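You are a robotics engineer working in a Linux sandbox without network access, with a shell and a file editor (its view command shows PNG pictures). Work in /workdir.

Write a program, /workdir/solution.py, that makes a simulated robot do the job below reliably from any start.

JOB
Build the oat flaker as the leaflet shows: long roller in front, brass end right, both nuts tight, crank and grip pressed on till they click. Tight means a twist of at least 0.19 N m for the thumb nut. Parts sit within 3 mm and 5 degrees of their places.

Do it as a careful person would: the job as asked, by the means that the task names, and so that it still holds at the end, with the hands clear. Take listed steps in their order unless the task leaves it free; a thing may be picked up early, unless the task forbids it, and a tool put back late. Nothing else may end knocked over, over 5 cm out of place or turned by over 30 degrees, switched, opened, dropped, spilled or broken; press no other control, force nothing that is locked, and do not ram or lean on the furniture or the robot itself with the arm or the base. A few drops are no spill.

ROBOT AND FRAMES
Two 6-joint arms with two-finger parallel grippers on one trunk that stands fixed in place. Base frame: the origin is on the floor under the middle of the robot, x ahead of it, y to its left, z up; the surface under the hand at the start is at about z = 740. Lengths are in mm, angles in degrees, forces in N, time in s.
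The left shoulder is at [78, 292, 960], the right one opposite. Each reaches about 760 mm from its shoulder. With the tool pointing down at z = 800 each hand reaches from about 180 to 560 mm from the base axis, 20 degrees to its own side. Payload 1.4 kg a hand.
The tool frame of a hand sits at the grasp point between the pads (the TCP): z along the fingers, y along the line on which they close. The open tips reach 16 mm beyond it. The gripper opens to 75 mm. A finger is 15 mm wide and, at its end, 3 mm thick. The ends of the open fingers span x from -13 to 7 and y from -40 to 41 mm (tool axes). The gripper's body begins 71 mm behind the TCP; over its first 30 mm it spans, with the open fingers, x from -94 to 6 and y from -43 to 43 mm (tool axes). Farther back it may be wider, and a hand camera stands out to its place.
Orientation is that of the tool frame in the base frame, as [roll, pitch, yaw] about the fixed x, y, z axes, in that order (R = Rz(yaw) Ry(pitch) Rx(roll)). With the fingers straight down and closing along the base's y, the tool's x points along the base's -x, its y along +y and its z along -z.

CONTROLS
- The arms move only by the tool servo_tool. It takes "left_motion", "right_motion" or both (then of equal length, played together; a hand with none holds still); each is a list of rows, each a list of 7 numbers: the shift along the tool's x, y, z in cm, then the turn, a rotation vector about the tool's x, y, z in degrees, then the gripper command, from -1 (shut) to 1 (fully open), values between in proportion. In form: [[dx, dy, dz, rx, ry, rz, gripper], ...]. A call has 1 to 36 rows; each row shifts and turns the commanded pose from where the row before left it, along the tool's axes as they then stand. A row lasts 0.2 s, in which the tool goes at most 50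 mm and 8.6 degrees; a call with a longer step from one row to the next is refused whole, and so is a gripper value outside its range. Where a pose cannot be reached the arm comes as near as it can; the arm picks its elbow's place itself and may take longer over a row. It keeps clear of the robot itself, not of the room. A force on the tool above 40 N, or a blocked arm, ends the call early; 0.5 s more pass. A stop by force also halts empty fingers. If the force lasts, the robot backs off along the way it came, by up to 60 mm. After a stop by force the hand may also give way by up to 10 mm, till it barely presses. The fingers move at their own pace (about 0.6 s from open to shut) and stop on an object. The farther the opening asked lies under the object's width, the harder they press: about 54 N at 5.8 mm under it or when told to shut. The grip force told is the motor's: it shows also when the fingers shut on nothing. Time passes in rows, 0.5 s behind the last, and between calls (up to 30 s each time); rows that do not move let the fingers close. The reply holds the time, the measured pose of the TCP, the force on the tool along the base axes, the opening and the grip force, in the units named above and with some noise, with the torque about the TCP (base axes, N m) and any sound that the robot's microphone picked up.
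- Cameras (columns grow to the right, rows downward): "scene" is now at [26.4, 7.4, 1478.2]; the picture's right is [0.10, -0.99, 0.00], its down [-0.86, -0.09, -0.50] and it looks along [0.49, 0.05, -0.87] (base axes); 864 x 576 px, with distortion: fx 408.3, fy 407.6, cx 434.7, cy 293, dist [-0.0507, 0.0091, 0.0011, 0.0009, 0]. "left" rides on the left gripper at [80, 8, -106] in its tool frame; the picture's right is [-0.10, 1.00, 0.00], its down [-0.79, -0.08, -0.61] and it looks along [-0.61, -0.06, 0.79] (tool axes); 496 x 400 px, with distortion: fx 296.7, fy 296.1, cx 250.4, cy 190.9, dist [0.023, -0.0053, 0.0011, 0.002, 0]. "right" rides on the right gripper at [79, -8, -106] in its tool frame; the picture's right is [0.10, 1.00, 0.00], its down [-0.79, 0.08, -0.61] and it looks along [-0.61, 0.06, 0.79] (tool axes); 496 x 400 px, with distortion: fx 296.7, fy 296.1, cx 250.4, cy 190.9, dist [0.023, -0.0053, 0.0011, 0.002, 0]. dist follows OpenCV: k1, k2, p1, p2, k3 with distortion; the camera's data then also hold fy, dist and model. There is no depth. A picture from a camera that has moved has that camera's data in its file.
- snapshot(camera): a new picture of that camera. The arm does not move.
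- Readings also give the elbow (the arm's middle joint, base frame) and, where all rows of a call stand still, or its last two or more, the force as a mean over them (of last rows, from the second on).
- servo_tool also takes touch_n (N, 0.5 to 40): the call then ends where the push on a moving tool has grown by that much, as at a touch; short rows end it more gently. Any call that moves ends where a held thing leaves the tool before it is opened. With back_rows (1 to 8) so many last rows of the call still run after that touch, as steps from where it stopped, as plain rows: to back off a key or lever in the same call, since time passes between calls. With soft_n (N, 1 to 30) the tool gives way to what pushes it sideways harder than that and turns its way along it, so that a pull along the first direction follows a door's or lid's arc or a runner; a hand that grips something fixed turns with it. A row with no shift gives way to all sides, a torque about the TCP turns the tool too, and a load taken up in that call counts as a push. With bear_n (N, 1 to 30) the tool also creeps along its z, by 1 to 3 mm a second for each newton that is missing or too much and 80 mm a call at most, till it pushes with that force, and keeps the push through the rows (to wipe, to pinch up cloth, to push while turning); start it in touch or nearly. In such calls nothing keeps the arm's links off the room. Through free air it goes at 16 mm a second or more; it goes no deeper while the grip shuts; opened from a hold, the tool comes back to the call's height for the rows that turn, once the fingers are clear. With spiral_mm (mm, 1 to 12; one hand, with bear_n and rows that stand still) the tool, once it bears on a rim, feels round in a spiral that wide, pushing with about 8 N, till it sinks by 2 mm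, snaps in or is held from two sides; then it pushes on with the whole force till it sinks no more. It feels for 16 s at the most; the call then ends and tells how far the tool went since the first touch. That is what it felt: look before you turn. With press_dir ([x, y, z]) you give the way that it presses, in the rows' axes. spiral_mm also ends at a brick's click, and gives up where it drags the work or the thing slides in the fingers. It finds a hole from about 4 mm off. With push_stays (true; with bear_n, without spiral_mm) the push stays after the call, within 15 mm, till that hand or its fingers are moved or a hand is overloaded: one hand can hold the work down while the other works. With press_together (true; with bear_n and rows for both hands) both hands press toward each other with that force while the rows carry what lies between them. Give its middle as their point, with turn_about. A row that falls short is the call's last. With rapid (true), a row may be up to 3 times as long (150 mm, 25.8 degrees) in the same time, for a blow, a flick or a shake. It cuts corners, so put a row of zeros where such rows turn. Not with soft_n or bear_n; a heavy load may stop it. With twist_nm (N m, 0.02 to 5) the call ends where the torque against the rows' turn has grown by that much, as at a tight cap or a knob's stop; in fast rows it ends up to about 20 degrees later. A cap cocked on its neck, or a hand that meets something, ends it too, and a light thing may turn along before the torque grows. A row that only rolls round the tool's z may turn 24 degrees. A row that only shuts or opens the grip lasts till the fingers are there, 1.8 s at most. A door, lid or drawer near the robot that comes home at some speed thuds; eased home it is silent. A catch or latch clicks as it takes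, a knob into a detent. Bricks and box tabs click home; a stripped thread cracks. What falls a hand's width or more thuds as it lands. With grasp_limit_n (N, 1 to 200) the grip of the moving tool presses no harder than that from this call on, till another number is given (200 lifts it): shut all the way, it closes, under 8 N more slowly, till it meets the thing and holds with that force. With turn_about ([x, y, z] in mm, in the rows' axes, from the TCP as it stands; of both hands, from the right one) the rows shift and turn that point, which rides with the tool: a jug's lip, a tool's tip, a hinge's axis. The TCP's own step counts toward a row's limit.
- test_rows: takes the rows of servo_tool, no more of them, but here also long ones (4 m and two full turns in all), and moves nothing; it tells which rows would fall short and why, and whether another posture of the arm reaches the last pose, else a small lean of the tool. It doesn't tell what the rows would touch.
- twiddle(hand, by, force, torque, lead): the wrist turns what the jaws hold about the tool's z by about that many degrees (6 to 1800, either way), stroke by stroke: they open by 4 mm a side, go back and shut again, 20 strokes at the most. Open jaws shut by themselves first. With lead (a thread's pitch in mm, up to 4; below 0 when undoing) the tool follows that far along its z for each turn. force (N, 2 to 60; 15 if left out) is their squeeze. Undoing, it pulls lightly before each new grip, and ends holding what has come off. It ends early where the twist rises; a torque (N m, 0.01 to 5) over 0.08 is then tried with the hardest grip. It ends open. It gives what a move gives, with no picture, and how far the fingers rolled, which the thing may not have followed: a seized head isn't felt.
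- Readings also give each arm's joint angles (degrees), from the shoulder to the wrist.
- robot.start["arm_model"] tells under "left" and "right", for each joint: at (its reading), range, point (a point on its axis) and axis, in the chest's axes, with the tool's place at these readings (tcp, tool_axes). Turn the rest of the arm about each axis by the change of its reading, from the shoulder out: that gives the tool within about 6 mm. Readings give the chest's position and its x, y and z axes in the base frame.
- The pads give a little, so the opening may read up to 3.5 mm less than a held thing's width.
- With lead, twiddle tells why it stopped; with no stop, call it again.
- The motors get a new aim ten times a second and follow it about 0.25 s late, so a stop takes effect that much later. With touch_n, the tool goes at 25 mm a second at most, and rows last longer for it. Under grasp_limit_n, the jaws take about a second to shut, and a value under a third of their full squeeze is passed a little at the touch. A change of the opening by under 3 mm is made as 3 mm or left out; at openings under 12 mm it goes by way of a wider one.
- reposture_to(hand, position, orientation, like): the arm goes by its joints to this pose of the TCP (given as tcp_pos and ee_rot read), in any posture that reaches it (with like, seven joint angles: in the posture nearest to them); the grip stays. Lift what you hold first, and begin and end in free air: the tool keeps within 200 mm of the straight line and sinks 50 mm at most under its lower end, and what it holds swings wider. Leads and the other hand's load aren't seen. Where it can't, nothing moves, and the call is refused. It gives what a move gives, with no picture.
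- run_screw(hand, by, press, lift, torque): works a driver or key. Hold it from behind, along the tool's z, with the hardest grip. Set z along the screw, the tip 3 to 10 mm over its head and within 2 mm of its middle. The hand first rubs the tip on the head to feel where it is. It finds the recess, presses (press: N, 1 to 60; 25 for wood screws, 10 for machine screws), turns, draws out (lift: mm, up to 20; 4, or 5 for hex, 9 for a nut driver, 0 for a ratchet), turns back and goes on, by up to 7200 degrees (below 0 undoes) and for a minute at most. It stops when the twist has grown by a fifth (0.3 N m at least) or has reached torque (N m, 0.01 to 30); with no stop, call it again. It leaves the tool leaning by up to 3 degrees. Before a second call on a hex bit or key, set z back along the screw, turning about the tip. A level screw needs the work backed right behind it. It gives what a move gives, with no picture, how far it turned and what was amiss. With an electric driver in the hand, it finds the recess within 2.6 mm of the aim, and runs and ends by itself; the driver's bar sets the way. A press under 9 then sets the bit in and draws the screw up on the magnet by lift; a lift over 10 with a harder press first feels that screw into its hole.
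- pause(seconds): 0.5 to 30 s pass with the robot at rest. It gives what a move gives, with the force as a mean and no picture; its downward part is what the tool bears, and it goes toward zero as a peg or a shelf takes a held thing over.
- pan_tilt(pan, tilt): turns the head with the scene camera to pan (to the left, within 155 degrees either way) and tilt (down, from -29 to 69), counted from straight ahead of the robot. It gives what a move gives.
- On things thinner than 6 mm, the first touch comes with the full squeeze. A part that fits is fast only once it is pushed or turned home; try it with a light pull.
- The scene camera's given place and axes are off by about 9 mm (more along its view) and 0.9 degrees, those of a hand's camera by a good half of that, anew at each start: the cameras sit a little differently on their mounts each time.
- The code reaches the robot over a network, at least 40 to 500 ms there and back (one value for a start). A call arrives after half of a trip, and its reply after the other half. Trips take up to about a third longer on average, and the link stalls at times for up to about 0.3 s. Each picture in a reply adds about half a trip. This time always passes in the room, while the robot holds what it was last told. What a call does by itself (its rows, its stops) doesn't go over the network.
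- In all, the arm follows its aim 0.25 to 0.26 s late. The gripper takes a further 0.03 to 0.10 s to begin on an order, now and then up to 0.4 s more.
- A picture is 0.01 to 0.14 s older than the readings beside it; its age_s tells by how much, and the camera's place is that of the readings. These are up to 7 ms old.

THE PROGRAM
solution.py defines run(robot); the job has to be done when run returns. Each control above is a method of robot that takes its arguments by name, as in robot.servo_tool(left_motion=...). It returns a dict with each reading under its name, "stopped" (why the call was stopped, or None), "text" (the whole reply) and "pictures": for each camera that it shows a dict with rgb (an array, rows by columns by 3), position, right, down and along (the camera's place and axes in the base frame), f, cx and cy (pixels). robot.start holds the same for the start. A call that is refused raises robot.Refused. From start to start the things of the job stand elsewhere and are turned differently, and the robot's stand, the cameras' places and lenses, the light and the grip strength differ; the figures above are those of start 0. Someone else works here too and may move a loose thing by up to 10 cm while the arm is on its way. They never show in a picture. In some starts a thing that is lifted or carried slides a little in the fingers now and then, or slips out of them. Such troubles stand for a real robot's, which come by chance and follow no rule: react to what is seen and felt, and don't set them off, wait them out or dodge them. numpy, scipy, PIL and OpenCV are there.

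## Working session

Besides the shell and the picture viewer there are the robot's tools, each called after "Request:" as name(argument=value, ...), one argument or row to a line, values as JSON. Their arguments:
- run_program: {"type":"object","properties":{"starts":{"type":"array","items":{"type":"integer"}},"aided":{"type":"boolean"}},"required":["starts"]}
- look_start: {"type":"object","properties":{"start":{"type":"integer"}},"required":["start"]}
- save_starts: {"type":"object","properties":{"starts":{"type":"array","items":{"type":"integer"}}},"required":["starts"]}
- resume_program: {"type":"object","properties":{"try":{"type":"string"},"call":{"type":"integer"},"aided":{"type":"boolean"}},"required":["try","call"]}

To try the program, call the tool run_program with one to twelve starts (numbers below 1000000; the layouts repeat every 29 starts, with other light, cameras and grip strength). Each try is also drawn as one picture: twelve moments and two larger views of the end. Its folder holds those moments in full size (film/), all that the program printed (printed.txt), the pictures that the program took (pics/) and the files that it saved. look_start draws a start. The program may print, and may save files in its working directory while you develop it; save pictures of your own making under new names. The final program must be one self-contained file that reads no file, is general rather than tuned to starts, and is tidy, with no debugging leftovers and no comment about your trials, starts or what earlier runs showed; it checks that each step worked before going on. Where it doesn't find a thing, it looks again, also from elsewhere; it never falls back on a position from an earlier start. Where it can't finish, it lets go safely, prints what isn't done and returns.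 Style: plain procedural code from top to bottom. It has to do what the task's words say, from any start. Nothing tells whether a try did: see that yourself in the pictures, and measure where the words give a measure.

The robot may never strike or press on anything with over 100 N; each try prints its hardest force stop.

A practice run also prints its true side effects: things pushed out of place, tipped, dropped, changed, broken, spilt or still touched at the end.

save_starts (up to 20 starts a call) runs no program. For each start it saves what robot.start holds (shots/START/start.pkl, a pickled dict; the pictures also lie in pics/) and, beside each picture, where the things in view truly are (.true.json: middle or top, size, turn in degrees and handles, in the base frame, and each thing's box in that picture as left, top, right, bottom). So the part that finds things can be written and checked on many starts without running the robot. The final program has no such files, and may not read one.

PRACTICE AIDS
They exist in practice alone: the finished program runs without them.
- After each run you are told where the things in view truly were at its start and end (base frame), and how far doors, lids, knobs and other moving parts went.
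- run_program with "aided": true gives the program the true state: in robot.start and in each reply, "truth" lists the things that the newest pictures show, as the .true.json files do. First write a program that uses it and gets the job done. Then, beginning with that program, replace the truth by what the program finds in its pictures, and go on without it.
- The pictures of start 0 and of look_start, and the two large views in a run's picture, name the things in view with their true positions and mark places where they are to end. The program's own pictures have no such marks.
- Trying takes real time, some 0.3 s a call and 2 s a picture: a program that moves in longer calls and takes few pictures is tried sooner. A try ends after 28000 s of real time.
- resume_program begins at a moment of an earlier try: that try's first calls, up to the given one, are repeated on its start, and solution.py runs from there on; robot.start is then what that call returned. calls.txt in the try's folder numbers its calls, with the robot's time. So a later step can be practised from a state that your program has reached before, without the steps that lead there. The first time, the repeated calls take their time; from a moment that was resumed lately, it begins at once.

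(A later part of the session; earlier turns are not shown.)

```bash
cd /workdir; cat src/e_vision.py src/f_find.py
```

```text
# ------------------------------------------------------------------ matching shapes to pictures

def camera_place(picture):
    u, _, v = np.linalg.svd(np.array([picture["right"], picture["down"], picture["along"]]).T)
    T = shift(*picture["position"])
    T[:3, :3] = u @ v
    return T


def pixels(view, Q):
    z = np.maximum(Q[..., 2], 1.0)
    x, y = Q[..., 0] / z, Q[..., 1] / z
    k1, k2, p1, p2 = view["dist"][:4]
    r = np.minimum(x * x + y * y, 2.5)
    gain = 1 + k1 * r + k2 * r * r
    return np.stack([view["f"] * (x * gain + 2 * p1 * x * y + p2 * (r + 2 * x * x)) + view["cx"],
                     view["fy"] * (y * gain + p1 * (r + 2 * y * y) + 2 * p2 * x * y) + view["cy"]], -1)


def hidden(shape, T, Q):
    """Which points Q, in the camera's frame, lie behind the shape at pose T."""
    out = np.zeros(len(Q), bool)
    middle = apply(T, shape["mid"])
    share = np.clip(Q @ middle / (Q * Q).sum(1), 0, 1)
    near = np.linalg.norm(Q * share[:, None] - middle, axis=1) < shape["radius"]
    if near.any():
        planes = shape["planes"]
        ahead = planes[:, :, :3] @ (T[:3, :3].T @ T[:3, 3]) - planes[:, :, 3] - 0.2
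        pace = planes[:, :, :3] @ (Q[near] @ T[:3, :3]).T
        share = ahead[:, :, None] / np.where(np.abs(pace) < 1e-9, 1e-9, pace)
        enters = np.where(pace <= -1e-9, share, 0).max(1)
        leaves = np.where(pace > -1e-9, share, 1).min(1)
        out[near] = (np.maximum(enters, 0) < np.minimum(leaves, 1)).any(0)
    return out


def in_sight(view, Q, chosen, covers):
    """Of the chosen points, those that are in the picture and not covered."""
    uv = pixels(view, Q)
    height, width = view["rgb"].shape[:2]
    chosen = np.flatnonzero(chosen & (Q[:, 2] > 20) & (uv > 2).all(1) & (uv < (width - 3, height - 3)).all(1))
    for shape, T in covers:
        if len(chosen):
            chosen = chosen[~hidden(shape, T, Q[chosen])]
    return chosen, uv[chosen]


def seen_edges(view, shape, T, covers):
    """The edge points of a shape that show: index, pixel, normal in the picture and length in pixels."""
    edge, R = shape["edge"], T[:3, :3]
    Q = apply(T, edge[:, :3])
    outline = (edge[:, 6:9] @ R.T * Q).sum(1) * (edge[:, 9:12] @ R.T * Q).sum(1) < 0
    index, uv = in_sight(view, Q, outline | (edge[:, 12] == 0), [(shape, T), *covers])
    along = (pixels(view, Q[index] + 0.1 * edge[index, 3:6] @ R.T) - uv) * 10
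    scale = np.linalg.norm(along, axis=1) + 1e-9
    return index, uv, along[:, ::-1] * (-1, 1) / scale[:, None], scale * edge[index, 13]


def seen_skin(view, shape, T, covers):
    """The face points of a shape that show: index, pixel and area in pixels."""
    Q = apply(T, shape["skin"])
    facing = -(shape["normals"] @ T[:3, :3].T * Q).sum(1)
    index, uv = in_sight(view, Q, facing > 0, [(shape, T), *covers])
    return index, uv, shape["patch"] * view["f"] ** 2 * facing[index] / Q[index, 2] ** 3


def edge_slope(view, T, P, normal):
    """How far edge points move along their normals in the picture when the shape is twisted."""
    Q = apply(T, P)
    pull = normal * (view["f"], view["fy"]) / Q[:, 2:]
    pull = np.c_[pull, -(pull * Q[:, :2]).sum(1) / Q[:, 2]] @ T[:3, :3]
    return np.c_[pull, np.cross(P, pull)]


def edge_peaks(view, uv, normal, reach):
    """Places and strengths of the steps in brightness or colour along each normal."""
    s = np.arange(-reach - 1, reach + 1.01, 0.5)
    line = 0
    for aside in (-1.2, 0, 1.2):
        at = (uv[:, None] + s[:, None] * normal[:, None] + aside * (normal[:, ::-1] * (1, -1))[:, None]).astype(np.float32)
        line = line + cv2.remap(view["tone"], at[..., 0], at[..., 1], cv2.INTER_LINEAR, borderMode=cv2.BORDER_REPLICATE) / 3
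    line = np.exp(line)
    step = np.linalg.norm(line[:, 2:] - line[:, :-2], axis=2)
    before, here, after = step[:, :-2], step[:, 1:-1], step[:, 2:]
    peak = (here > before) & (here >= after)
    contrast = (here / line[:, 2:-2].mean(2)) ** 2
    return (s[2:-2] + 0.25 * peak * (before - after) / np.minimum(before - 2 * here + after, -1e-6),
            peak * contrast / (contrast + 0.06 ** 2))


def fit_edges(view, shape, T, expected, doubt, covers, widths=(3, 2, 1)):
    """Draws a shape onto the edges of the picture, held near its expected pose by the covariance `doubt`."""
    hold = np.linalg.inv(doubt + np.diag(spread(0.1, 0.05) ** 2))
    for width in widths:
        index, uv, normal, length = seen_edges(view, shape, T, covers)
        if length.sum() < 25:
            return dict(pose=T, quality=0.0, length=0.0)
        place, strength = edge_peaks(view, uv, normal, int(2.5 * width + 1))
        P, share, rows = shape["edge"][index, :3], np.minimum(length / 6, 1), np.arange(len(index))
        for narrow in (width, 0.8 * width, 0.65 * width):
            miss = place - ((pixels(view, apply(T, P)) - uv) * normal).sum(1)[:, None]
            match = strength * np.exp(-0.5 * (miss / narrow) ** 2)
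            miss, match = miss[rows, match.argmax(1)], match.max(1)
            slope = edge_slope(view, T, P, normal)
            weight = match * share / max(narrow, 0.7) ** 2
            info, pull = slope.T @ (slope * weight[:, None]), slope.T @ (weight * miss)
            step = np.linalg.solve(info + hold, pull - hold @ untwist(inv(expected) @ T))
            T = T @ twist(step)
    off = untwist(inv(expected) @ T)
    return dict(pose=T, quality=match @ share / share.sum(), length=length.sum(), info=info,
                pull=pull - info @ step + info @ off, strain=off @ hold @ off)


def edge_map(view, blur):
    """Edge strength for each of 12 directions of the normal, flattened."""
    if ("edges", blur) not in view:
        gx, gy = (cv2.Sobel(view["tone"], cv2.CV_32F, k, 1 - k, scale=1 / 8) for k in (1, 0))
        xx, yy, xy = (gx * gx).sum(2), (gy * gy).sum(2), (gx * gy).sum(2)
        layers = []
        for a in np.arange(12) * np.pi / 12:
            power = np.maximum(np.cos(a) ** 2 * xx + np.sin(a) ** 2 * yy + np.sin(2 * a) * xy, 0)
            layer = np.sqrt(power) / (np.sqrt(power) + 0.08) * (power / (xx + yy + 1e-9)) ** 4
            layer = cv2.dilate(layer.astype(np.float32), np.ones((2 * int(blur) - 1,) * 2, np.uint8))
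            layers.append(cv2.GaussianBlur(layer, (0, 0), 0.8 * blur))
        view["edges", blur] = np.array(layers)
    return view["edges", blur]


def thinned(weights, most):
    return np.searchsorted(np.cumsum(weights), (np.arange(most) + 0.5) / most * weights.sum())


def direction(normal):
    return np.round(np.arctan2(normal[:, 1], normal[:, 0]) * 12 / np.pi).astype(int) % 12


def look_up(maps, layer, uv):
    at = np.round(uv).astype(int)
    return maps[layer, np.clip(at[..., 1], 0, maps.shape[1] - 1), np.clip(at[..., 0], 0, maps.shape[2] - 1)]


def guesses(view, shape, T, doubt, covers, count=4):
    """The poses within the doubt about T whose edges match the picture best."""
    index, uv, normal, length = seen_edges(view, shape, T, covers)
    if length.sum() < 25:
        return []
    few = thinned(length, 120)
    P, normal = shape["edge"][index[few], :3], normal[few]
    root = np.linalg.cholesky(doubt + np.diag(spread(0.01, 0.01) ** 2))
    _, sizes, ways = np.linalg.svd(edge_slope(view, T, P, normal) @ root / np.sqrt(len(P)), full_matrices=False)
    if sizes[0] < 0.8:
        return [T]
    pitch = 1.5
    while np.prod(2 * np.floor(3.2 * sizes / pitch) + 1) > 30000:
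        pitch *= 1.15
    grid = np.array(list(itertools.product(*[np.arange(-int(3.2 * s / pitch), int(3.2 * s / pitch) + 1) * pitch / s for s in sizes])))
    grid = grid[(grid ** 2).sum(1) < 14]
    steps = grid @ ways @ root.T
    turned = np.cross(steps[:, None, 3:], P)
    Q = apply(T, P + steps[:, None, :3] + turned + np.cross(steps[:, None, 3:], turned) / 2)
    score = look_up(edge_map(view, 1 if pitch < 2.5 else 2 if pitch < 5 else 3), direction(normal), pixels(view, Q)).mean(1)
    score -= 0.002 * (grid ** 2).sum(1)
    found = []
    while len(found) < count and score.max() > 0:
        best = score.argmax()
        found.append(T @ twist(steps[best]))
        score[np.linalg.norm((grid - grid[best]) * sizes, axis=1) < 2 * pitch] = 0
    return found


def match_shape(view, shape, T, doubt, covers):
    fits = [fit_edges(view, shape, start, T, doubt, covers) for start in guesses(view, shape, T, doubt, covers)]
    return max(fits, key=lambda fit: fit["quality"] - 0.003 * fit.get("strain", 0), default=dict(quality=0.0, length=0.0))


def take_fit(fit, slope):
    """Feeds a fit into the filter; `slope` belongs to the pose that the fit was held to."""
    sizes, ways = np.linalg.eigh(fit["info"])
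    root = (ways * np.sqrt(np.maximum(sizes, 1e-9))).T
    noise = 2 * np.eye(6) + root @ np.diag(spread(0.15, 0.1) ** 2) @ root.T
    learn(root @ slope, np.linalg.solve(root.T, fit["pull"]), noise)


FINGER_OUTLINE = np.array([[4.43, 24.97, -60.0], [8.61, 23.29, -55.11], [7.74, 6.65, -12.86], [6.55, 2.5, 15.94],
                           [5.79, -0.03, 15.97], [-4.84, -0.03, 15.98], [-18.23, -0.11, 0.09],
                           [-36.24, 1.11, -19.99], [-54.53, 2.05, -41.99]])


def finger_edges(width):
    rows = []
    for side in (-1, 1):
        line = FINGER_OUTLINE * (1, side, 1) + (0, side * width / 2, 0)
        for a, b, n in zip(line, line[1:], (3, 14, 10, 2, 4, 5, 6, 6)):
            rows += [[*(a + (b - a) * (k + 0.5) / n), *(b - a) / np.linalg.norm(b - a), *[0] * 7, 3] for k in range(n)]
    return dict(edge=np.array(rows), mid=np.zeros(3), radius=0)


def find_mount(view, hand, width):
    """The place of a hand's camera, from the outline of the fingers in its picture."""
    fit = match_shape(view, finger_edges(width), inv(MOUNT[hand]), np.diag(spread((4, 4, 6), 0.3) ** 2), [])
    return inv(fit["pose"]) if fit["quality"] > 0.45 else None


FINGER_SHADES = {side: hull_of([solid([(x, side * y, z) for z, back, front, thick in cut for x in (back, front) for y in (-0.6, thick)])
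                                for cut in (((17, -5.5, 7.3, 3.5), (-13, -31, 8.7, 7.7)),
                                            ((-13, -31, 8.7, 7.7), (-55, -68, 9.5, 24.5), (-66, -94, 9.5, 26)))]) for side in (1, -1)}
RAIL_SHADE = hull_of([box((-20, 9.5), (-38, 27), (-80, -62))])
PALM_SHADE = hull_of([box((-94, -2), 48, (-110, -70))])


def own_shades(hand, width):
    """What a hand hides from its own camera, in the tool's frame."""
    rail = shift(y=width / 2) if hand == "left" else shift(y=11 - width / 2)
    return [(FINGER_SHADES[1], shift(y=width / 2)), (FINGER_SHADES[-1], shift(y=-width / 2)), (RAIL_SHADE, rail), (PALM_SHADE, EYE)]


def new_view(picture):
    return dict(picture, tone=cv2.GaussianBlur(np.log(picture["rgb"].astype(np.float32) + 30), (0, 0), 0.6))


# ------------------------------------------------------------------ finding things

def colour_table():
    """How well each quantised colour suits each material."""
    grid = np.stack(np.meshgrid(*[np.arange(64)] * 3, indexing="ij"), -1).reshape(-1, 3) * TONE_STEP + TONE_LOW
    grid, table = (grid * (1, 1, 0.25)).astype(np.float32), []
    for tolerance, *line in PALETTE.values():
        line, away = np.array(line, np.float32) * (1, 1, 0.25), np.inf
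        for a, b in zip(line, line[1:]):
            share = np.clip((grid - a) @ (b - a) / ((b - a) @ (b - a)), 0, 1)
            away = np.minimum(away, np.linalg.norm(grid - a - share[:, None] * (b - a), axis=1))
        table.append(1 / (1 + (away / tolerance / 1.3) ** 6))
    return np.array(table, np.float32).reshape(-1, 64, 64, 64)


TONE_LOW, TONE_STEP = np.array([-0.6, -1.3, -3.0]), np.array([0.028, 0.027, 0.056])
SUITS = colour_table()
ON_TABLE = spread((0.5, 0.5, 0.05), (0.03, 0.03, 0.3))
TABLE_CELLS = np.array([(x, y, TABLE) for x in range(270, 680, 12) for y in range(-480, 600, 12)], float)


def camera_of(view):
    return where(view["rides"]) @ view["mount"]


def known_shapes(skip):
    return [(PARTS[thing["kind"]], where(name)) for name, thing in things.items() if name != skip and thing["found"]]


def covers_for(view, skip=None):
    """All that may hide a thing in a picture, in the camera's frame."""
    back = inv(camera_of(view))
    known = [(shape, back @ T) for shape, T in known_shapes(skip)]
    return [(shape, T) for shape, T in view["shades"] + known if apply(T, shape["mid"])[2] > -shape["radius"]]


def covered(view, covers):
    """The mask of the pixels that show one of the covers, with the picture's border."""
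    mask = np.ones(view["rgb"].shape[:2], np.uint8)
    mask[1:-1, 1:-1] = 0
    for shape, T in covers:
        for s in shape["solids"]:
            Q = apply(T, s["points"])
            if Q[:, 2].min() > 5:
                cv2.fillConvexPoly(mask, cv2.convexHull(np.round(pixels(view, Q)).astype(np.int32)), 1)
    return mask[None] > 0


def colour_maps(view):
    """How well each pixel suits each material, judged against the bare table."""
    if "colours" not in view:
        tone = np.log(cv2.GaussianBlur(view["rgb"].astype(np.float32), (0, 0), 0.6) + 10)
        Q = apply(inv(camera_of(view)), TABLE_CELLS)
        uv = in_sight(view, Q, True, [])[1]
        uv = np.round(uv[~look_up(covered(view, covers_for(view)), 0, uv)]).astype(int)
        if len(uv) > 25 or view["rides"] not in belief["white"]:
            bare = tone[uv[:, 1], uv[:, 0]] if len(uv) else tone.reshape(-1, 3)
            belief["white"][view["rides"]] = np.median(bare[bare[:, 2] >= np.percentile(bare[:, 2], 30)], axis=0)
        tone -= belief["white"][view["rides"]]
        tone = np.stack([tone[..., 0] - tone[..., 1], tone[..., 2] - tone[..., 1], tone[..., 1]], -1)
        a, b, c = np.moveaxis(np.clip((tone - TONE_LOW) / TONE_STEP + 0.5, 0, 63).astype(int), -1, 0)
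        view["colours"] = SUITS[:, a, b, c]
        ink = cv2.morphologyEx(view["tone"][..., 1], cv2.MORPH_BLACKHAT, np.ones((15, 15))) > 0.15
        view["colours"][list(PALETTE).index("paper")] *= np.minimum(8 * cv2.blur(ink * 1.0, (21, 21)), 1)
    return view["colours"]


def sight(shape, eye):
    """A few edge and face points of a shape that show from about this place."""
    eye = eye - shape["mid"]
    far = np.linalg.norm(eye)
    key = (*np.round(eye / far * 5), np.round(np.log2(far)))
    if key not in shape["sights"]:
        T, edge = shift(*-eye - shape["mid"]), shape["edge"]
        Q = apply(T, edge[:, :3])
        shows = ((edge[:, 6:9] * Q).sum(1) * (edge[:, 9:12] * Q).sum(1) < 0) | (edge[:, 12] == 0)
        shows[shows] = ~hidden(shape, T, Q[shows])
        edges = thinned(shows * edge[:, 13] * np.linalg.norm(np.cross(edge[:, 3:6], Q), axis=1), 60)
        Q = apply(T, shape["skin"][::3])
        faces = 3 * thinned(np.maximum(-(shape["normals"][::3] * Q).sum(1), 0) * ~hidden(shape, T, Q), 24)
        shape["sights"][key] = edge[edges, :3], edge[edges, 3:6], shape["skin"][faces], shape["paint"][faces]
    return shape["sights"][key]


def sweep(view, shape, rest, middle, reach, mask):
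    """Scores a shape lying in this way all over a part of the table. Returns the best poses with their scores."""
    back, eye = inv(camera_of(view)), camera_of(view)[:3, 3]
    far = max(np.linalg.norm(eye - middle), 150)
    pitch = max(min(shape["radius"] / 14, 9.0), 1.5 * far / view["f"])
    edges, colours = edge_map(view, int(np.clip(round(pitch * view["f"] / far / 2.2), 1, 5))), colour_maps(view)
    steps = np.arange(-reach, reach, pitch)
    cells = np.stack(np.meshgrid(steps + middle[0], steps + middle[1], [middle[2]]), -1).reshape(-1, 3)
    cells = cells[(cells[:, 0] > 200) & (cells[:, 0] < 860) & (np.linalg.norm(cells - middle, axis=1) < reach)]
    Q = apply(back, cells + apply(rest, shape["centre"]))
    index, uv = in_sight(view, Q, True, [])
    size = int(0.7 * shape["radius"] * view["f"] / far) + 1
    paints, counts = np.unique(shape["paint"], return_counts=True)
    likely = cv2.blur(np.tensordot(counts / counts.sum(), colours[paints], 1) * ~mask[0], (size, size))
    busy = cv2.blur((edge_map(view, 1).max(0) > 0.4) * ~mask[0] * 1.0, (2 * size, 2 * size))
    cells = cells[index[(look_up(likely[None], 0, uv) > 0.12) & (look_up(busy[None], 0, uv) > min(0.12, 2.0 / size))]]
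    upright_axis = [k for k in range(3) if abs(rest[2, k]) > 0.99]
    full = 1 if shape["spin"] in upright_axis else 180 if len(shape["twins"]) > 1 and 2 in upright_axis else 360
    yaws = np.arange(*shape.get("yaws", (0, full)), np.clip(np.degrees(1.3 * pitch / shape["radius"]), 3, 15))
    tiles, member = np.unique(np.round(cells / (far / 4)), axis=0, return_inverse=True)
    rows = []
    for tile in range(len(tiles)):
        spots = cells[member.ravel() == tile]
        centre, Q = spots.mean(0), apply(back, spots).astype(np.float32)[:, None]
        for yaw in yaws:
            T = turn(2, yaw) @ rest
            P, along, skin, paint = sight(shape, apply(inv(T), eye - centre))
            uv = pixels(view, Q + (apply(T, skin) @ back[:3, :3].T).astype(np.float32))
            blind = look_up(mask, 0, uv)
            colour = np.where(blind, 0.4, look_up(colours, paint, uv)).mean(1)
            good = np.flatnonzero((colour > 0.45) & (blind.mean(1) < 0.75))
            if len(good):
                ends = pixels(view, apply(back @ shift(*centre) @ T, np.stack([P, P + along])))
                uv = pixels(view, Q[good] + (apply(T, P) @ back[:3, :3].T).astype(np.float32))
                edge = look_up(edges, direction((ends[1] - ends[0])[:, ::-1] * (-1, 1)), uv)
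                score = np.where(look_up(mask, 0, uv), 0.15, edge).mean(1) * colour[good]
                rows += [(score[k], *spots[good[k]], yaw) for k in np.argsort(-score)[:6]]
    rows, best = np.array(rows).reshape(-1, 5), []
    while len(rows) and len(best) < 6:
        top = rows[rows[:, 0].argmax()]
        best.append((top[0], shift(*top[1:4]) @ turn(2, top[4]) @ rest))
        rows = rows[(np.linalg.norm(rows[:, 1:4] - top[1:4], axis=1) > 2.5 * pitch) | (np.abs(wrap(rows[:, 4] - top[4])) > 25)]
    return best


def judged(view, name, covers, start=None):
    """Fits a thing near where it is believed to be, and rates the fit by edges and colours."""
    shape = PARTS[things[name]["kind"]]
    T, slope = relative(name, view["rides"])
    T, doubt = inv(view["mount"]) @ T, slope @ belief["cov"] @ slope.T
    if start is None:
        fit = match_shape(view, shape, T, doubt, covers)
    else:
        fit = fit_edges(view, shape, inv(camera_of(view)) @ start, T, doubt, covers, (4, 2.5, 1.5, 1))
    fit.update(slope=slope, merit=0.0, trust=0.0)
    if fit["quality"] > 0:
        index, uv, area = seen_skin(view, shape, fit["pose"], covers)
        suits = look_up(colour_maps(view), shape["paint"][index], uv)
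        fit["colour"] = (suits @ area + 8) / (area.sum() + 10)
        fit["merit"] = fit["quality"] * min(1.0, 0.15 + fit["colour"] / 0.8) - 0.003 * fit["strain"]
        fit["trust"] = fit["quality"] * min(1.0, 0.6 + 0.6 * fit["colour"]) - 0.003 * fit["strain"]
    return fit


def nearest_alike(shape, T, to):
    """Of the poses in which a shape looks as at T, the nearest to another."""
    poses = T @ shape["alike"]
    T = poses[np.einsum("nij,ij->n", poses[:, :3, :3], to[:3, :3]).argmax()]
    if shape["spin"] is None:
        return T
    return T @ turn(shape["spin"], np.degrees(untwist(inv(T) @ to)[3 + shape["spin"]]))


def lay(name, T, mm=4.0, degrees=6.0):
    """Believes a thing to lie on the table at about this pose."""
    put(name, None, T, spread((mm, mm, 0.3), (0.4, 0.4, degrees)), upright(T, PARTS[things[name]["kind"]]["centre"]))


def whole_length(view, shape, T):
    """How many pixels of edge a shape would show in a picture without bounds or covers."""
    boundless = dict(view, rgb=np.empty((3000, 3000, 0)), cx=1500, cy=1500)
    return seen_edges(boundless, shape, T, [])[3].sum() + 1e-9


def search(view, name, middle=(450, 50), reach=620, least=0.47, level=0.0):
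    """Looks for a thing round a place, on the table or on a level of the work. Where it is not seen, the belief stays as it was."""
    thing, shape = things[name], PARTS[things[name]["kind"]]
    before, cov = dict(thing), belief["cov"].copy()
    covers = covers_for(view, name)
    mask = covered(view, view["shades"] if level else covers)
    rests = shape["rests"][:None if thing["fell"] else shape["usual"]]
    poses = [found for rest in rests for found in sweep(view, shape, rest, np.array([*middle[:2], TABLE + level]), reach, mask)]
    fits = []
    for _, T in sorted(poses, key=lambda found: -found[0])[:1 if name == "leaflet" else 10]:
        lay(name, T)
        fit = judged(view, name, covers, T)
        if fit["merit"] > 0:
            pose = camera_of(view) @ fit["pose"]
            clash = (any(clearance(shape, pose, other, U, 0) < -5 for other, U in known_shapes(name))
                     or any(gap(pose, U)[0] < 12 for kind, U in belief["phantoms"] if kind == thing["kind"]))
            fit["rank"] = -1 if clash else fit["merit"] - 0.25 * max(0.9 - fit["length"] / whole_length(view, shape, fit["pose"]), 0)
            fits.append((fit, T))
    fit, T = max(fits, key=lambda pair: pair[0]["rank"], default=(dict(rank=-1), None))
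    thing.update(before)
    belief["cov"] = cov
    if fit["rank"] < least:
        return None
    if thing["found"] and thing["parent"] is None:
        same = judged(view, name, covers, nearest_alike(shape, camera_of(view) @ fit["pose"], where(name)))
        if same["quality"] > fit["quality"] - 0.04 and same["strain"] < 22:
            take_fit(same, same["slope"])
            return fit
    lay(name, T)
    take_fit(fit, fit["slope"])
    thing.update(found=True, examined=False)
    return fit


def shown(view, name):
    """How many pixels of a thing's edges ought to show in a picture."""
    return seen_edges(view, PARTS[things[name]["kind"]], inv(camera_of(view)) @ where(name), covers_for(view, name))[3].sum()


def track(view, name, mover, sd, axes, least=0.42):
    """Fits a thing after `mover`, which it is or rides on, may have shifted by about `sd` or, rarely, much more."""
    cov, covers, fits = belief["cov"], covers_for(view, name), []
    for scale in (1, 6):
        belief["cov"] = cov.copy()
        loosen(mover, sd * scale, axes)
        fits.append((judged(view, name, covers), belief["cov"]))
    near, far = fits[0][0], fits[1][0]
    fit, belief["cov"] = fits[int(far["trust"] > max(near["trust"] + 0.04 + 20 / (far["length"] + 1), least + 0.05))]
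    if fit["trust"] > least:
        take_fit(fit, fit["slope"])
    return fit["trust"] > least


def members_of(root):
    return [name for name, thing in things.items() if thing["found"] and root_of(name) == root]


def track_loose(view, root, scale=1):
    """Fits a thing that stands on the table and may have been nudged, with all that is built on it."""
    members = members_of(root)
    plainest = max(members, key=lambda name: shown(view, name))
    seen = track(view, plainest, root, scale * ON_TABLE, upright(where(root), PARTS[things[root]["kind"]]["centre"]))
    merits = confirm(view, set(members) - {plainest})
    return seen or max(merits.values(), default=0) > 0.5


def confirm(view, names, least=0.45):
    """Fits the named things that show well enough, the plainest first. Returns the merit of each."""
    sizes = {name: shown(view, name) for name in names if things[name]["found"]}
    merits = {}
    for name in sorted(sizes, key=sizes.get, reverse=True):
        if sizes[name] > 70:
            fit = judged(view, name, covers_for(view, name))
            merits[name] = fit["merit"]
            if fit["merit"] > least:
                take_fit(fit, fit["slope"])
    return merits


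def tie_in(view):
    """Finds a camera's pose from all things in its picture at once, while that pose is still in much doubt."""
    back = inv(camera_of(view))
    sizes = {name: shown(view, name) for name, thing in things.items() if thing["found"] and name != "leaflet"}
    plainest = max(sizes, key=sizes.get)
    shape, rows = PARTS[things[plainest]["kind"]], []
    for name in sizes:
        own, T = PARTS[things[name]["kind"]], inv(where(plainest)) @ where(name)
        edge = own["edge"][seen_edges(view, own, back @ where(name), covers_for(view, name))[0]]
        rows.append(np.c_[apply(T, edge[:, :3]), edge[:, 3:6] @ T[:3, :3].T, np.zeros((len(edge), 7)), edge[:, 13]])
    whole, T = dict(edge=np.vstack(rows), mid=np.zeros(3), radius=0), back @ where(plainest)
    slope = relative(plainest, view["rides"])[1]
    doubt = slope @ belief["cov"] @ slope.T
    starts = [T] + guesses(view, whole, T, doubt, view["shades"], 8) + guesses(view, shape, T, doubt, view["shades"], 8)
    fits = [fit_edges(view, whole, start, T, doubt, view["shades"], (8, 5, 3, 2)) for start in starts]
    best = max(fits, key=lambda fit: fit["quality"] - 0.002 * fit.get("strain", 0))
    if best["quality"] > 0.6:
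        learn(slope, untwist(inv(T) @ best["pose"]), np.diag(spread(1.5, 0.5) ** 2))
        confirm(view, sizes, 0.52)
    return best["quality"] > 0.6
```

```bash
cd /workdir; cat src/g_move.py src/h_plan.py
```

```text
# ------------------------------------------------------------------ moving

class Mishap(Exception):
    """A step did not go as meant and has to be tried again."""


PLATFORM = hull_of([box((-100, 160), 420, (700, 862)), *[rod(2, (60, 300 * s), 55, (862, 1010), n=12) for s in BOTH]], 15.0)
PARKED = {hand: shift(220, 520 * SIDE[hand], 1010) @ turn(2, 40 * SIDE[hand]) @ DOWN for hand in HANDS}
OTHER = dict(left="right", right="left")
LOW_POINTS = {hand: np.vstack([PALM["points"][:8] + (0, 0, 4), apply(MOUNT[hand], LENS["points"]) + (5, 0, 0)]) for hand in HANDS}
dice = np.random.default_rng(0)


def reading_in(reply, hand):
    roll, pitch, yaw = reply[hand + "_ee_rot"]
    return shift(*reply[hand + "_tcp_pos"]) @ turn(2, yaw) @ turn(1, pitch) @ turn(0, roll)


def note_sound(reply):
    belief["clicked"] |= any(word in str(reply.get("heard")) for word in ("snap", "click"))


def note_reply(reply):
    for hand, arm in arms.items():
        note_reading(hand, reading_in(reply, hand))
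        arm.update(width=reply[hand + "_grip_width"], force=np.array(reply[hand + "_ft_force"]), torque=np.array(reply[hand + "_torque"]))
    note_sound(reply)


def slack(hand, T):
    """How many degrees the tightest joint has to spare with the tool truly at T; below zero T is out of reach."""
    error, foot = arms[hand]["error"], shoulder(hand)
    q = joints_for(hand, foot @ inv(twist(error[15:21])) @ inv(foot) @ T) - np.degrees(error[:6])
    return np.minimum(q - JOINT_LOW, JOINT_HIGH - q).min(-1)


def bounded(items):
    """Shapes with their poses, berths and bounding boxes."""
    points = [apply(T, shape["points"]) for shape, T, _ in items]
    return dict(items=items, low=np.array([P.min(0) for P in points]), high=np.array([P.max(0) for P in points]))


def load_of(hand, T):
    name = arms[hand]["holds"]
    return [(PARTS[things[name]["kind"]], T @ things[name]["local"], 0.0)] if name else []


def surroundings(hand, skip=(), idle=None, span=0.0):
    """All that a hand must keep clear of. `idle` is where the other hand will be, and `span` the width of what it will hold there."""
    other = OTHER[hand]
    T, span = (where(other), arms[other]["span"]) if idle is None else (idle, span)
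    items = [(PARTS[thing["kind"]], where(name), 12.0 if thing["kind"] == "leaflet" else 0.0) for name, thing in things.items()
             if thing["kind"] and thing["found"] and name not in skip and thing["parent"] != hand]
    arm = [(shape, U, 2 + 1.5 * berth if span else 12 + berth) for shape, U, berth in robot_shapes(other, T, span or 75)]
    return bounded(items + [(PLATFORM, EYE, 0.0)] + arm)


def room(shapes, world, most, floor=TABLE):
    """The least distance from the shapes to the world and the table, as far as it is under `most`."""
    for shape, T, berth in shapes:
        P = apply(T, shape["points"])
        low, high = P.min(0), P.max(0)
        most = min(most, low[2] - floor - berth)
        for k in np.flatnonzero(((world["low"] < high + most + berth + 22) & (world["high"] > low - most - berth - 22)).all(1)):
            other, U, more = world["items"][k]
            if (world["low"][k] < high + most + berth + more).all() and (world["high"][k] > low - most - berth - more).all():
                most = min(most, clearance(other, U, shape, T, most + berth + more + 0.01) - berth - more)
        if most < -1:
            break
    return most


def play(robot, paths, **options):
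    """Sends each hand through its list of aims, one a row, with the opening that is set for it."""
    count = max(len(path) for path in paths.values())
    for first in range(0, count, 36):
        rows = {}
        for hand, path in paths.items():
            arm, rows[hand + "_motion"] = arms[hand], []
            for k in range(first, min(first + 36, count)):
                aim = path[min(k, len(path) - 1)]
                step = untwist(inv(arm["aim"]) @ aim)
                rows[hand + "_motion"].append([*map(float, step[:3] / 10), *map(float, np.degrees(step[3:])), float(arm["opening"] / 37.5 - 1)])
                arm["aim"] = arm["aim"] @ twist(step)
        reply = robot.servo_tool(**rows, **options)
        note_reply(reply)
        lost = [hand for hand, arm in arms.items() if arm["holds"] and (
            arm["width"] < 0.3 * arm["span"] - 0.5 or "(%s hand): the held thing left" % hand in (reply["stopped"] or ""))]
        if lost or reply["stopped"] or "out of reach" in reply["text"]:
            for hand in paths:
                arms[hand]["aim"] = arms[hand]["reading"]
            for hand in lost:
                lose(arms[hand]["holds"])
                arms[hand].update(holds=None, span=0.0)
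            raise Mishap(reply["stopped"] or ("a part slipped out" if lost else "a pose was out of reach"))
    return reply


def lose(name):
    """Notes that a part is no longer where it was believed to be, and may lie on any side."""
    lay(name, where(name))
    things[name].update(found=False, fell=True)


def line(A, B, step, degrees=7.0):
    """Poses along the straight way from A to B, with shorter steps toward the end."""
    distance, angle = gap(A, B)
    n = int(max(distance / step, angle / degrees) * 1.3) + 1
    return [blend(A, B, 1 - (1 - (k + 1) / n) ** 1.3) for k in range(n)]


def joint_aim(hand, goal):
    """The joint angles to aim at, so that the tool truly comes to the goal."""
    return joints_for(hand, reading_for(hand, goal)) + arms[hand]["trail"]


def note_trail(hand, share=1.0):
    """Notes by how much the joints of a hand in free air trail their aims."""
    arm = arms[hand]
    arm["trail"] = arm["trail"] + share * (joints_for(hand, arm["aim"]) - joints_for(hand, arm["reading"]) - arm["trail"])


def play_joints(robot, rows, **options):
    """Sends each hand through its rows of joint angles."""
    paths = {hand: [arms[hand]["aim"]] for hand in rows}
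    for row in zip(*rows.values()):
        goals = {hand: chain(hand, q)[-1] for hand, q in zip(rows, row)}
        count = 1 + int(max(max(np.divide(gap(paths[hand][-1], T), (45, 8.3))) for hand, T in goals.items()))
        for hand, T in goals.items():
            paths[hand] += [blend(paths[hand][-1], T, (k + 1) / count) for k in range(count)]
    return play(robot, {hand: path[1:] for hand, path in paths.items()}, **options)


def glide(robot, hand, goal, step=12.0, shake=False):
    """Moves the tool straight to a goal. A fading shake at the end frees the joints of their friction."""
    rows = [joint_aim(hand, T) for T in line(where(hand), goal, step)]
    if shake:
        rows = rows[:-1] + [rows[-1] + size * FRICTION for size in np.repeat([1.6, -1.35, 1.1, -0.8, 0.5], 2)] + rows[-1:]
    play_joints(robot, {hand: rows})


def settle(robot, hand, goal, mm=1.2, degrees=0.8, tries=2):
    """Brings the tool closely to a goal in free air."""
    for _ in range(tries):
        free = arms[hand]["force"]
        glide(robot, hand, goal, 9, True)
        distance, angle = gap(where(hand), goal)
        if distance > 10 and np.linalg.norm(arms[hand]["force"] - free) > 10:
            relax(robot, hand)
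            raise Mishap("the %s hand met something" % hand)
        note_trail(hand, 1.0 if distance > 2 else 0.6)
        if distance < mm and angle < degrees:
            return


def lead_for(hand, T, point, force, torque=0.0):
    """By how much the aims of the soft joints have to lead for the tool at T to bear on a point with a force (N) and torque (N mm)."""
    frames = chain(hand, joints_for(hand, T))
    return np.array([F[:3, axis] @ (np.cross(point - F[:3, 3], force) + torque) for F, axis in zip(frames, JOINT_AXES)]) / STIFFNESS


def bearing_on(hand, T, point, force, torque=0.0):
    """The joint angles to aim at, so that the tool stays at T while it bears on a point."""
    return joint_aim(hand, T) + lead_for(hand, T, point, force, torque)


def relax(robot, *hands):
    """Lets hands stop pushing."""
    play_joints(robot, {hand: np.linspace(joints_for(hand, arms[hand]["aim"]), joint_aim(hand, where(hand)), 4)[1:] for hand in hands})


def set_opening(robot, hand, opening, squeeze=200):
    arms[hand]["opening"] = min(opening, 75.0)
    play(robot, {hand: [arms[hand]["aim"]] * 3}, grasp_limit_n=squeeze)


def route(hand, goal, width, berth):
    """Joint angles to pass through on a way to the goal that keeps a berth from all things, or None."""
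    world, start = surroundings(hand), where(hand)

    def shapes(T):
        return load_of(hand, T) + robot_shapes(hand, T, width)

    ends = [(T, room(shapes(T), world, berth + 2)) for T in (start, goal)]

    def free(a, b):
        n = int(np.abs(b - a) @ (0.4, 0.4, 0.3, 0.2, 0.2, 0.15) / 1.2) + 1
        for k in sorted(range(1, n + 1), key=lambda k: -(k & -k)):
            T = chain(hand, a + (b - a) * k / n)[-1]
            need = min(berth, *[least - 1.5 + berth / 120 * np.dot(gap(T, end), (1, 1.5)) for end, least in ends])
            if room(shapes(T), world, need) < need:
                return False
        return True

    def raised(q, by, nod):
        return np.clip(q + (0, -by, 0, by * nod, 0, 0), JOINT_LOW, JOINT_HIGH)

    a, b = joints_for(hand, start), joints_for(hand, goal)
    if free(a, b):
        return [a, b]
    trees = [[[a]], [[b]]]
    lifts = [(by, nod) for by in (10, 20, 32) for nod in (1, 0)]
    for n in range(300):
        own, far = trees[n % 2], trees[1 - n % 2]
        if n < 2 * len(lifts):
            path = own[0]
            q = raised(path[-1], *lifts[n // 2])
        else:
            path = own[dice.integers(len(own))]
            q = raised(path[-1] + dice.normal(size=6) * (12, 8, 14, 16, 16, 25) * dice.uniform(0.2, 1.5), dice.uniform(0, 15), dice.uniform())
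        if free(path[-1], q):
            own.append(path + [q])
            for other in sorted(far, key=lambda other: np.abs(other[-1] - q).sum() - 30 * (len(other) > 1))[:2]:
                if free(q, other[-1]):
                    whole = own[-1] + other[::-1]
                    return whole[::-1] if n % 2 else whole
    return None


def travel(robot, hand, goal, opening=None):
    """Moves a hand round all that is in its way, and sets its opening meanwhile."""
    arm = arms[hand]
    width = arm["span"] if arm["holds"] else max(arm["width"], opening or 0)
    corners = route(hand, goal, width, 18.0) or route(hand, goal, width, 10.0) or route(hand, goal, width, 5.0)
    if not corners:
        raise Mishap("no free way for the %s hand" % hand)
    if opening is not None:
        arm["opening"] = min(opening, 75.0)
    if gap(arm["aim"], arm["reading"])[0] > 5:
        arm["aim"] = arm["reading"]
    corners = [joints_for(hand, arm["aim"])] + [joints_for(hand, reading_for(hand, chain(hand, q)[-1])) for q in corners[1:]]
    path, fastest = [arm["aim"]], 30.0 if arm["holds"] else 45.0
    for a, b in zip(corners, corners[1:]):
        poses = [chain(hand, q)[-1] for q in np.linspace(a, b, 2 + int(np.abs(b - a).max() / 0.6))]
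        for T, after in zip(poses[1:], poses[2:]):
            distance, angle = gap(path[-1], after)
            if distance > min(fastest, 10 + 0.6 * min(gap(T, end)[0] for end in (poses[0], poses[-1]))) or angle > 8:
                path.append(T)
        path.append(poses[-1])
    arm["exit"] = None
    play(robot, {hand: path[1:] + path[-1:]})
    arm["exit"] = goal
    note_trail(hand)


def park(robot, hand, opening=None):
    if gap(where(hand), PARKED[hand])[0] > 30:
        travel(robot, hand, PARKED[hand], opening)


# ------------------------------------------------------------------ choosing how to hold a part

PAD_POINTS = (((-5, 0), 0.0), ((-1.5, 7), 0.2), ((0.5, 13), 0.7), ((4.3, 13.4), 1.1), ((-3.3, 13.4), 1.1))
STANDOFF = 45.0


def grasps_of(shape):
    """All ways to pinch a part: the tool's pose in the part's frame, the width, and how poor a hold it is."""
    if "grasps" not in shape:
        rows = []
        for centre, axis, width, fault in shape["pinches"]:
            across = np.cross(axis, X if abs(axis[0]) < 0.7 else Y)
            across = -Z if abs(axis[2]) < 0.01 else across
            lever = shape["centre"] - centre
            poor = fault + 0.008 * np.linalg.norm(lever) + 0.012 * abs(np.cross(lever, Z) @ axis)
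            for side in BOTH:
                for angle in range(0, 360, 15):
                    for (x, z), shallow in PAD_POINTS:
                        rows.append((frame(centre, side * axis, across) @ turn(1, angle) @ shift(-x, 0, -z), width, poor + shallow, fault))
        shape["grasps"] = dict(zip(("pose", "width", "cost", "fault"), map(np.array, zip(*rows))), fits={})
    return shape["grasps"]


def openings_for(width):
    return [min(75.0, max(width + more, 13.0)) for more in (16, 10, 6)]


def self_fit(shape, g):
    """The openings with which the hand is clear of the part itself in this grasp."""
    grasps = grasps_of(shape)
    if g not in grasps["fits"]:
        world, T = bounded([(shape, EYE, 0.0)]), grasps["pose"][g]
        body = [(PALM, T, 3.0), (LENS, T @ MOUNT["left"], 12.0)]
        good = room(body, world, 1.0, -1e6) >= 1 and room(finger_shapes(T, grasps["width"][g] + 3), world, 0.5, -1e6) >= 0.5
        grasps["fits"][g] = [width for width in openings_for(grasps["width"][g])
                             if good and room(finger_shapes(T, width), world, 1.2, -1e6) >= 1.2]
    return grasps["fits"][g]


def pose_cost(hand, T, width, ways=()):
    """How awkward tool poses are for a hand, with these shifts of them; infinite if out of reach or in the table."""
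    spare = slack(hand, T)
    for way in ways:
        spare = np.minimum(spare, slack(hand, shift(*way) @ T) + 1)
    tips = T[..., 2, 3] + 16 * T[..., 2, 2] + np.minimum(-5 * T[..., 2, 0], 6.3 * T[..., 2, 0]) - np.abs(T[..., 2, 1]) * (width / 2 + 6)
    body = T[..., 2, 3] + (T[..., 2, :3] @ LOW_POINTS[hand].T).min(-1)
    gaze = T[..., 2, :3] @ MOUNT[hand][:3, 2]
    cost = 3.0 / (1 + np.maximum(spare, 0) / 4) + 0.5 * (1 + T[..., 2, 2]) + 0.05 * np.maximum(TABLE + 25 - body, 0) + 2 * np.maximum(gaze + 0.3, 0)
    return np.where((spare > 0.5) & (tips > TABLE + 0.8) & (body > TABLE + 3) & (T[..., 2, 2] < 0.1), cost, np.inf)


def access(hand, T, openings, world):
    """An opening and a straight way out from the tool pose T, past all things, or None."""
    up = Z - T[2, 1] * T[:3, 1]
    for opening in openings:
        if room(robot_shapes(hand, T, opening), world, 0.7) < 0.7:
            continue
        for way in (-T[:3, 2], up - T[:3, 2], up):
            way = way * STANDOFF / (np.linalg.norm(way) + 1e-9)
            if slack(hand, shift(*way) @ T) > 0 and all(
                    room(robot_shapes(hand, shift(*way * share) @ T, opening), world, need) >= need
                    for share, need in ((1.0, 5.0), (0.2, 0.7), (0.45, 0.7), (0.7, 1.5))):
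                return opening, way
    return None


def stance(name, pose, out=25 * Z, fine=False, likes=None):
    """The costs of all grasps on a part at a pose that it leaves or reaches along `out`, by hand, like pose and grasp."""
    shape = PARTS[things[name]["kind"]]
    grasps, likes = grasps_of(shape), shape["alike"] if likes is None else likes
    T = (pose @ likes)[:, None] @ grasps["pose"]
    cost = np.array([pose_cost(hand, T, grasps["width"], (out,)) for hand in HANDS])
    if fine:
        cost[:, :, grasps["fault"] >= ROUGH] = np.inf
    worlds = [surroundings(hand, (name,), PARKED[OTHER[hand]]) for hand in HANDS]
    return dict(shape=shape, pose=pose, likes=likes, out=out, tools=T, cost=cost, worlds=worlds, known={})


def checked_hold(at, h, g):
    """The cheapest way for a hand to take a grasp without touching anything else, or None."""
    if (h, g) not in at["known"]:
        at["known"][h, g] = None
        shape, hand, openings = at["shape"], HANDS[h], self_fit(at["shape"], g)
        for v in np.argsort(at["cost"][h, :, g])[:8] if openings else ():
            if not np.isfinite(at["cost"][h, v, g]):
                break
            T, width, pose = at["tools"][v, g], grasps_of(shape)["width"][g], at["pose"] @ at["likes"][v]
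            cramped = 4 - room(finger_shapes(T, width - 1), at["worlds"][h], 4.0, TABLE - 2)
            found = cramped < 2.5 and access(hand, T, openings, bounded(at["worlds"][h]["items"] + [(shape, pose, 0.0)]))
            shares = np.linspace(0, 1, 2 + int(np.linalg.norm(at["out"]) / 25))[1:]
            if found and all(room(robot_shapes(hand, shift(*at["out"] * share) @ T, width), at["worlds"][h], 0.7) >= 0.7 for share in shares):
                cost = at["cost"][h, v, g] + 0.06 * (width + 16 - found[0]) + 0.5 * cramped
                at["known"][h, g] = dict(hand=hand, g=g, like=at["likes"][v], opening=found[0], way=found[1], cost=cost, pose=pose)
                break
    return at["known"][h, g]


def ranked(cost, most):
    order = np.argsort(cost, axis=None)[:most]
    return [np.unravel_index(k, cost.shape) for k in order[np.isfinite(cost.ravel()[order])]]


def common_grasp(start, end):
    """The best grasp that is good both where a part is and where it goes."""
    own = grasps_of(start["shape"])["cost"]
    cost = start["cost"].min(1) + end["cost"].min(1) + own
    best, least = None, np.inf
    for h, g in ranked(cost, 900):
        if cost[h, g] >= least - 0.1:
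            break
        holds = checked_hold(end, h, g) and (checked_hold(start, h, g), checked_hold(end, h, g))
        if holds and holds[0] and holds[0]["cost"] + holds[1]["cost"] + own[g] < least:
            best, least = holds, holds[0]["cost"] + holds[1]["cost"] + own[g]
    return best


def varied_holds(at, most=60):
    """Good holds on a part, for each direction from which a hand can come a deep one and a shallow one."""
    grasps, found = grasps_of(at["shape"]), {}
    for h, g in ranked(at["cost"].min(1) + grasps["cost"], 1200):
        key = (h, g % len(PAD_POINTS) < 2, *np.round(grasps["pose"][g, :3, 1:3].ravel(), 2))
        if key not in found and len(found) < most and checked_hold(at, h, g):
            found[key] = checked_hold(at, h, g)
    return list(found.values())


def hold_costs(shape, poses, holds):
    """For each pose of a part, the cost of the best of these holds there."""
    grasps, best = grasps_of(shape), np.full(len(poses), np.inf)
    for hold in holds:
        T = poses[:, None] @ (shape["alike"] @ grasps["pose"][hold["g"]])
        cost = pose_cost(hold["hand"], T, grasps["width"][hold["g"]], (25 * Z,)).min(1)
        best = np.minimum(best, cost + hold["cost"] + grasps["cost"][hold["g"]])
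    return best


def only(at, holds):
    """A stance limited to the grasps of these holds."""
    cost = np.full_like(at["cost"], np.inf)
    for hold in holds:
        h = HANDS.index(hold["hand"])
        cost[h, :, hold["g"]] = at["cost"][h, :, hold["g"]] + hold["cost"]
    return cost


def spare_poses(name):
    """Poses in which a part could be put down, clear of all else and of the room that is kept for the work, and how crowded each is."""
    shape = PARTS[things[name]["kind"]]
    spots = np.array([(x, y, TABLE) for x in range(260, 640, 12) for y in range(-560, 620, 12)], float)
    apart = 25 - (spots[:, :2] @ belief["bench"][:, :2].T + belief["bench"][:, 2]).max(1) * 2
    for other, T in known_shapes(name) + belief["reserved"]:
        P = apply(inv(T), spots + (0, 0, 10))
        apart = np.minimum(apart, np.linalg.norm(P - np.clip(P, other["low"], other["high"]), axis=1) - 0.12 * other["high"][2])
    apart -= min(shape["radius"], np.linalg.norm(shape["points"] - shape["centre"], axis=1).max())
    far = np.hypot(spots[:, 0] - 60, np.abs(spots[:, 1]) - 300)
    crowding, kept = 0.03 * np.maximum(40 - apart, 0) + 0.004 * np.maximum(far - 400, 0) + 0.02 * np.maximum(290 - far, 0), []
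    for k in np.argsort(crowding):
        if len(kept) < 70 and apart[k] > -0.25 * shape["radius"] and all(np.linalg.norm(spots[k] - spots[j]) > 28 + apart[k] / 2 for j in kept):
            kept.append(k)
    rests = shape["rests"][1:] if things[name]["kind"] in ("long", "short") else shape["rests"]
    rows = [(shift(*spots[k]) @ turn(2, yaw) @ rest, crowding[k] + 0.7 * max(r + 1 - shape["usual"], 0))
            for r, rest in enumerate(rests) for k in kept for yaw in range(0, 360 // len(shape["twins"]), 30)]
    if not rows:
        raise Mishap("there is no room to put the %s down" % name)
    return tuple(map(np.array, zip(*rows)))


def is_free(name, pose):
    return all(clearance(PARTS[things[name]["kind"]], pose, other, T, 14.0) >= 14 for other, T in known_shapes(name) + belief["reserved"])


def leaning(shape, poses, axis, angle):
    """Poses of a part that is tipped about one of its own axes, so little that it falls back when let go. Others lie in the table."""
    tipped = [poses @ shift(*shape["centre"]) @ turn(axis, share * angle) @ shift(*-shape["centre"]) for share in (1, 1.3)]
    low, lower = ((T[:, 2, :3] @ shape["points"].T).min(1) + T[:, 2, 3] for T in tipped)
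    tipped[0][:, 2, 3] += np.where(lower < low - 0.05, TABLE + 1 - low, -500)
    return tipped[0]


def stopover(name, start, finals, turn_over):
    """A grasp and a spare pose for a part: one from which it can be taken into a final hold, or one on another side.

    Where the hand cannot tilt far enough to set it down flat, it is let go leaning."""
    shape, firsts = start["shape"], varied_holds(start, 90)
    poses, cost = spare_poses(name)
    cost += 0.002 * np.linalg.norm(poses[:, :3, 3] - start["pose"][:3, 3], axis=1)
    if finals:
        cost += hold_costs(shape, poses, finals)
    if turn_over:
        cost[((shape["alike"][:, :3, :3] @ start["pose"][2, :3]) @ poses[:, 2, :3].T).max(0) > 0.9] = np.inf
    poses, cost = poses[np.isfinite(cost)], cost[np.isfinite(cost)]
    for puts in [poses] + [leaning(shape, poses, axis, 20 * side) for axis in range(3) for side in BOTH if finals or turn_over]:
        for k, in ranked(hold_costs(shape, puts, firsts) + cost, 40):
            there = is_free(name, poses[k]) and stance(name, puts[k])
            holds = there and common_grasp(start, dict(there, cost=only(there, firsts)))
            there = holds and stance(name, poses[k])
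            if holds and (not finals or varied_holds(dict(there, cost=only(there, finals)), 1)):
                return holds[0], dict(holds[1], lands=poses[k] @ holds[1]["like"])
    return None


def meeting(name, start, finals):
    """A way to pass a part from hand to hand into one of the final holds.

    Returns the giver's holds where the part lies and in the air, and the taker's holds in the air and at the end."""
    shape = start["shape"]
    grasps, world = grasps_of(shape), surroundings("left", (name,), PARKED["right"])
    spots = dice.uniform((290, -220, 830), (460, 260, 1080), (12000, 3))
    apart = np.linalg.norm(spots[:, None] - np.clip(spots[:, None], world["low"], world["high"]), axis=2).min(1)
    poses = np.array([frame(spot, np.cross(way, other), way) @ shift(*-shape["centre"])
                      for spot, (way, other) in zip(spots, dice.normal(size=(len(spots), 2, 3)))])[apart > 45 + shape["radius"]]
    costs, pairs = {}, []
    for first, final in itertools.product(varied_holds(start), finals):
        if first["hand"] != final["hand"] and grasps["fault"][first["g"]] < LOOSE:
            A = grasps["pose"][first["g"]]
            pairs += [(sum(hold["cost"] + grasps["cost"][hold["g"]] for hold in (first, final)) + facing, first, final, v)
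                      for v, facing in enumerate((shape["alike"] @ grasps["pose"][final["g"]])[:, :3, 2] @ A[:3, 2]) if facing < 0.3]
    for _, first, final, v in sorted(pairs, key=lambda pair: pair[0])[:1500]:
        holds, likes = (first, final), (EYE, shape["alike"][v])
        tools = [like @ grasps["pose"][hold["g"]] for hold, like in zip(holds, likes)]
        widths = [grasps["width"][hold["g"]] for hold in holds]
        if room(finger_shapes(tools[0], widths[0]), bounded(finger_shapes(tools[1], widths[1])), 5, -1e6) < 5:
            continue
        keys = [(hold["hand"], hold["g"], k * v) for k, hold in enumerate(holds)]
        for key, T, width in zip(keys, tools, widths):
            if key not in costs:
                costs[key] = pose_cost(key[0], poses @ T, width)
        for k, in ranked(costs[keys[0]] + costs[keys[1]] + 0.004 * poses[:, 2, 3], 3):
            aloft = []
            for hold, like, T, other, width in zip(holds, likes, tools, tools[::-1], widths[::-1]):
                there = bounded(surroundings(hold["hand"], (name,), poses[k] @ other, width)["items"] + [(shape, poses[k], 0.0)])
                found = access(hold["hand"], poses[k] @ T, self_fit(shape, hold["g"])[:2], there)
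                if not found:
                    break
                aloft.append(dict(hold, opening=found[0], way=found[1], pose=poses[k] @ like))
            if len(aloft) == 2:
                return first, *aloft, final
    return None
```

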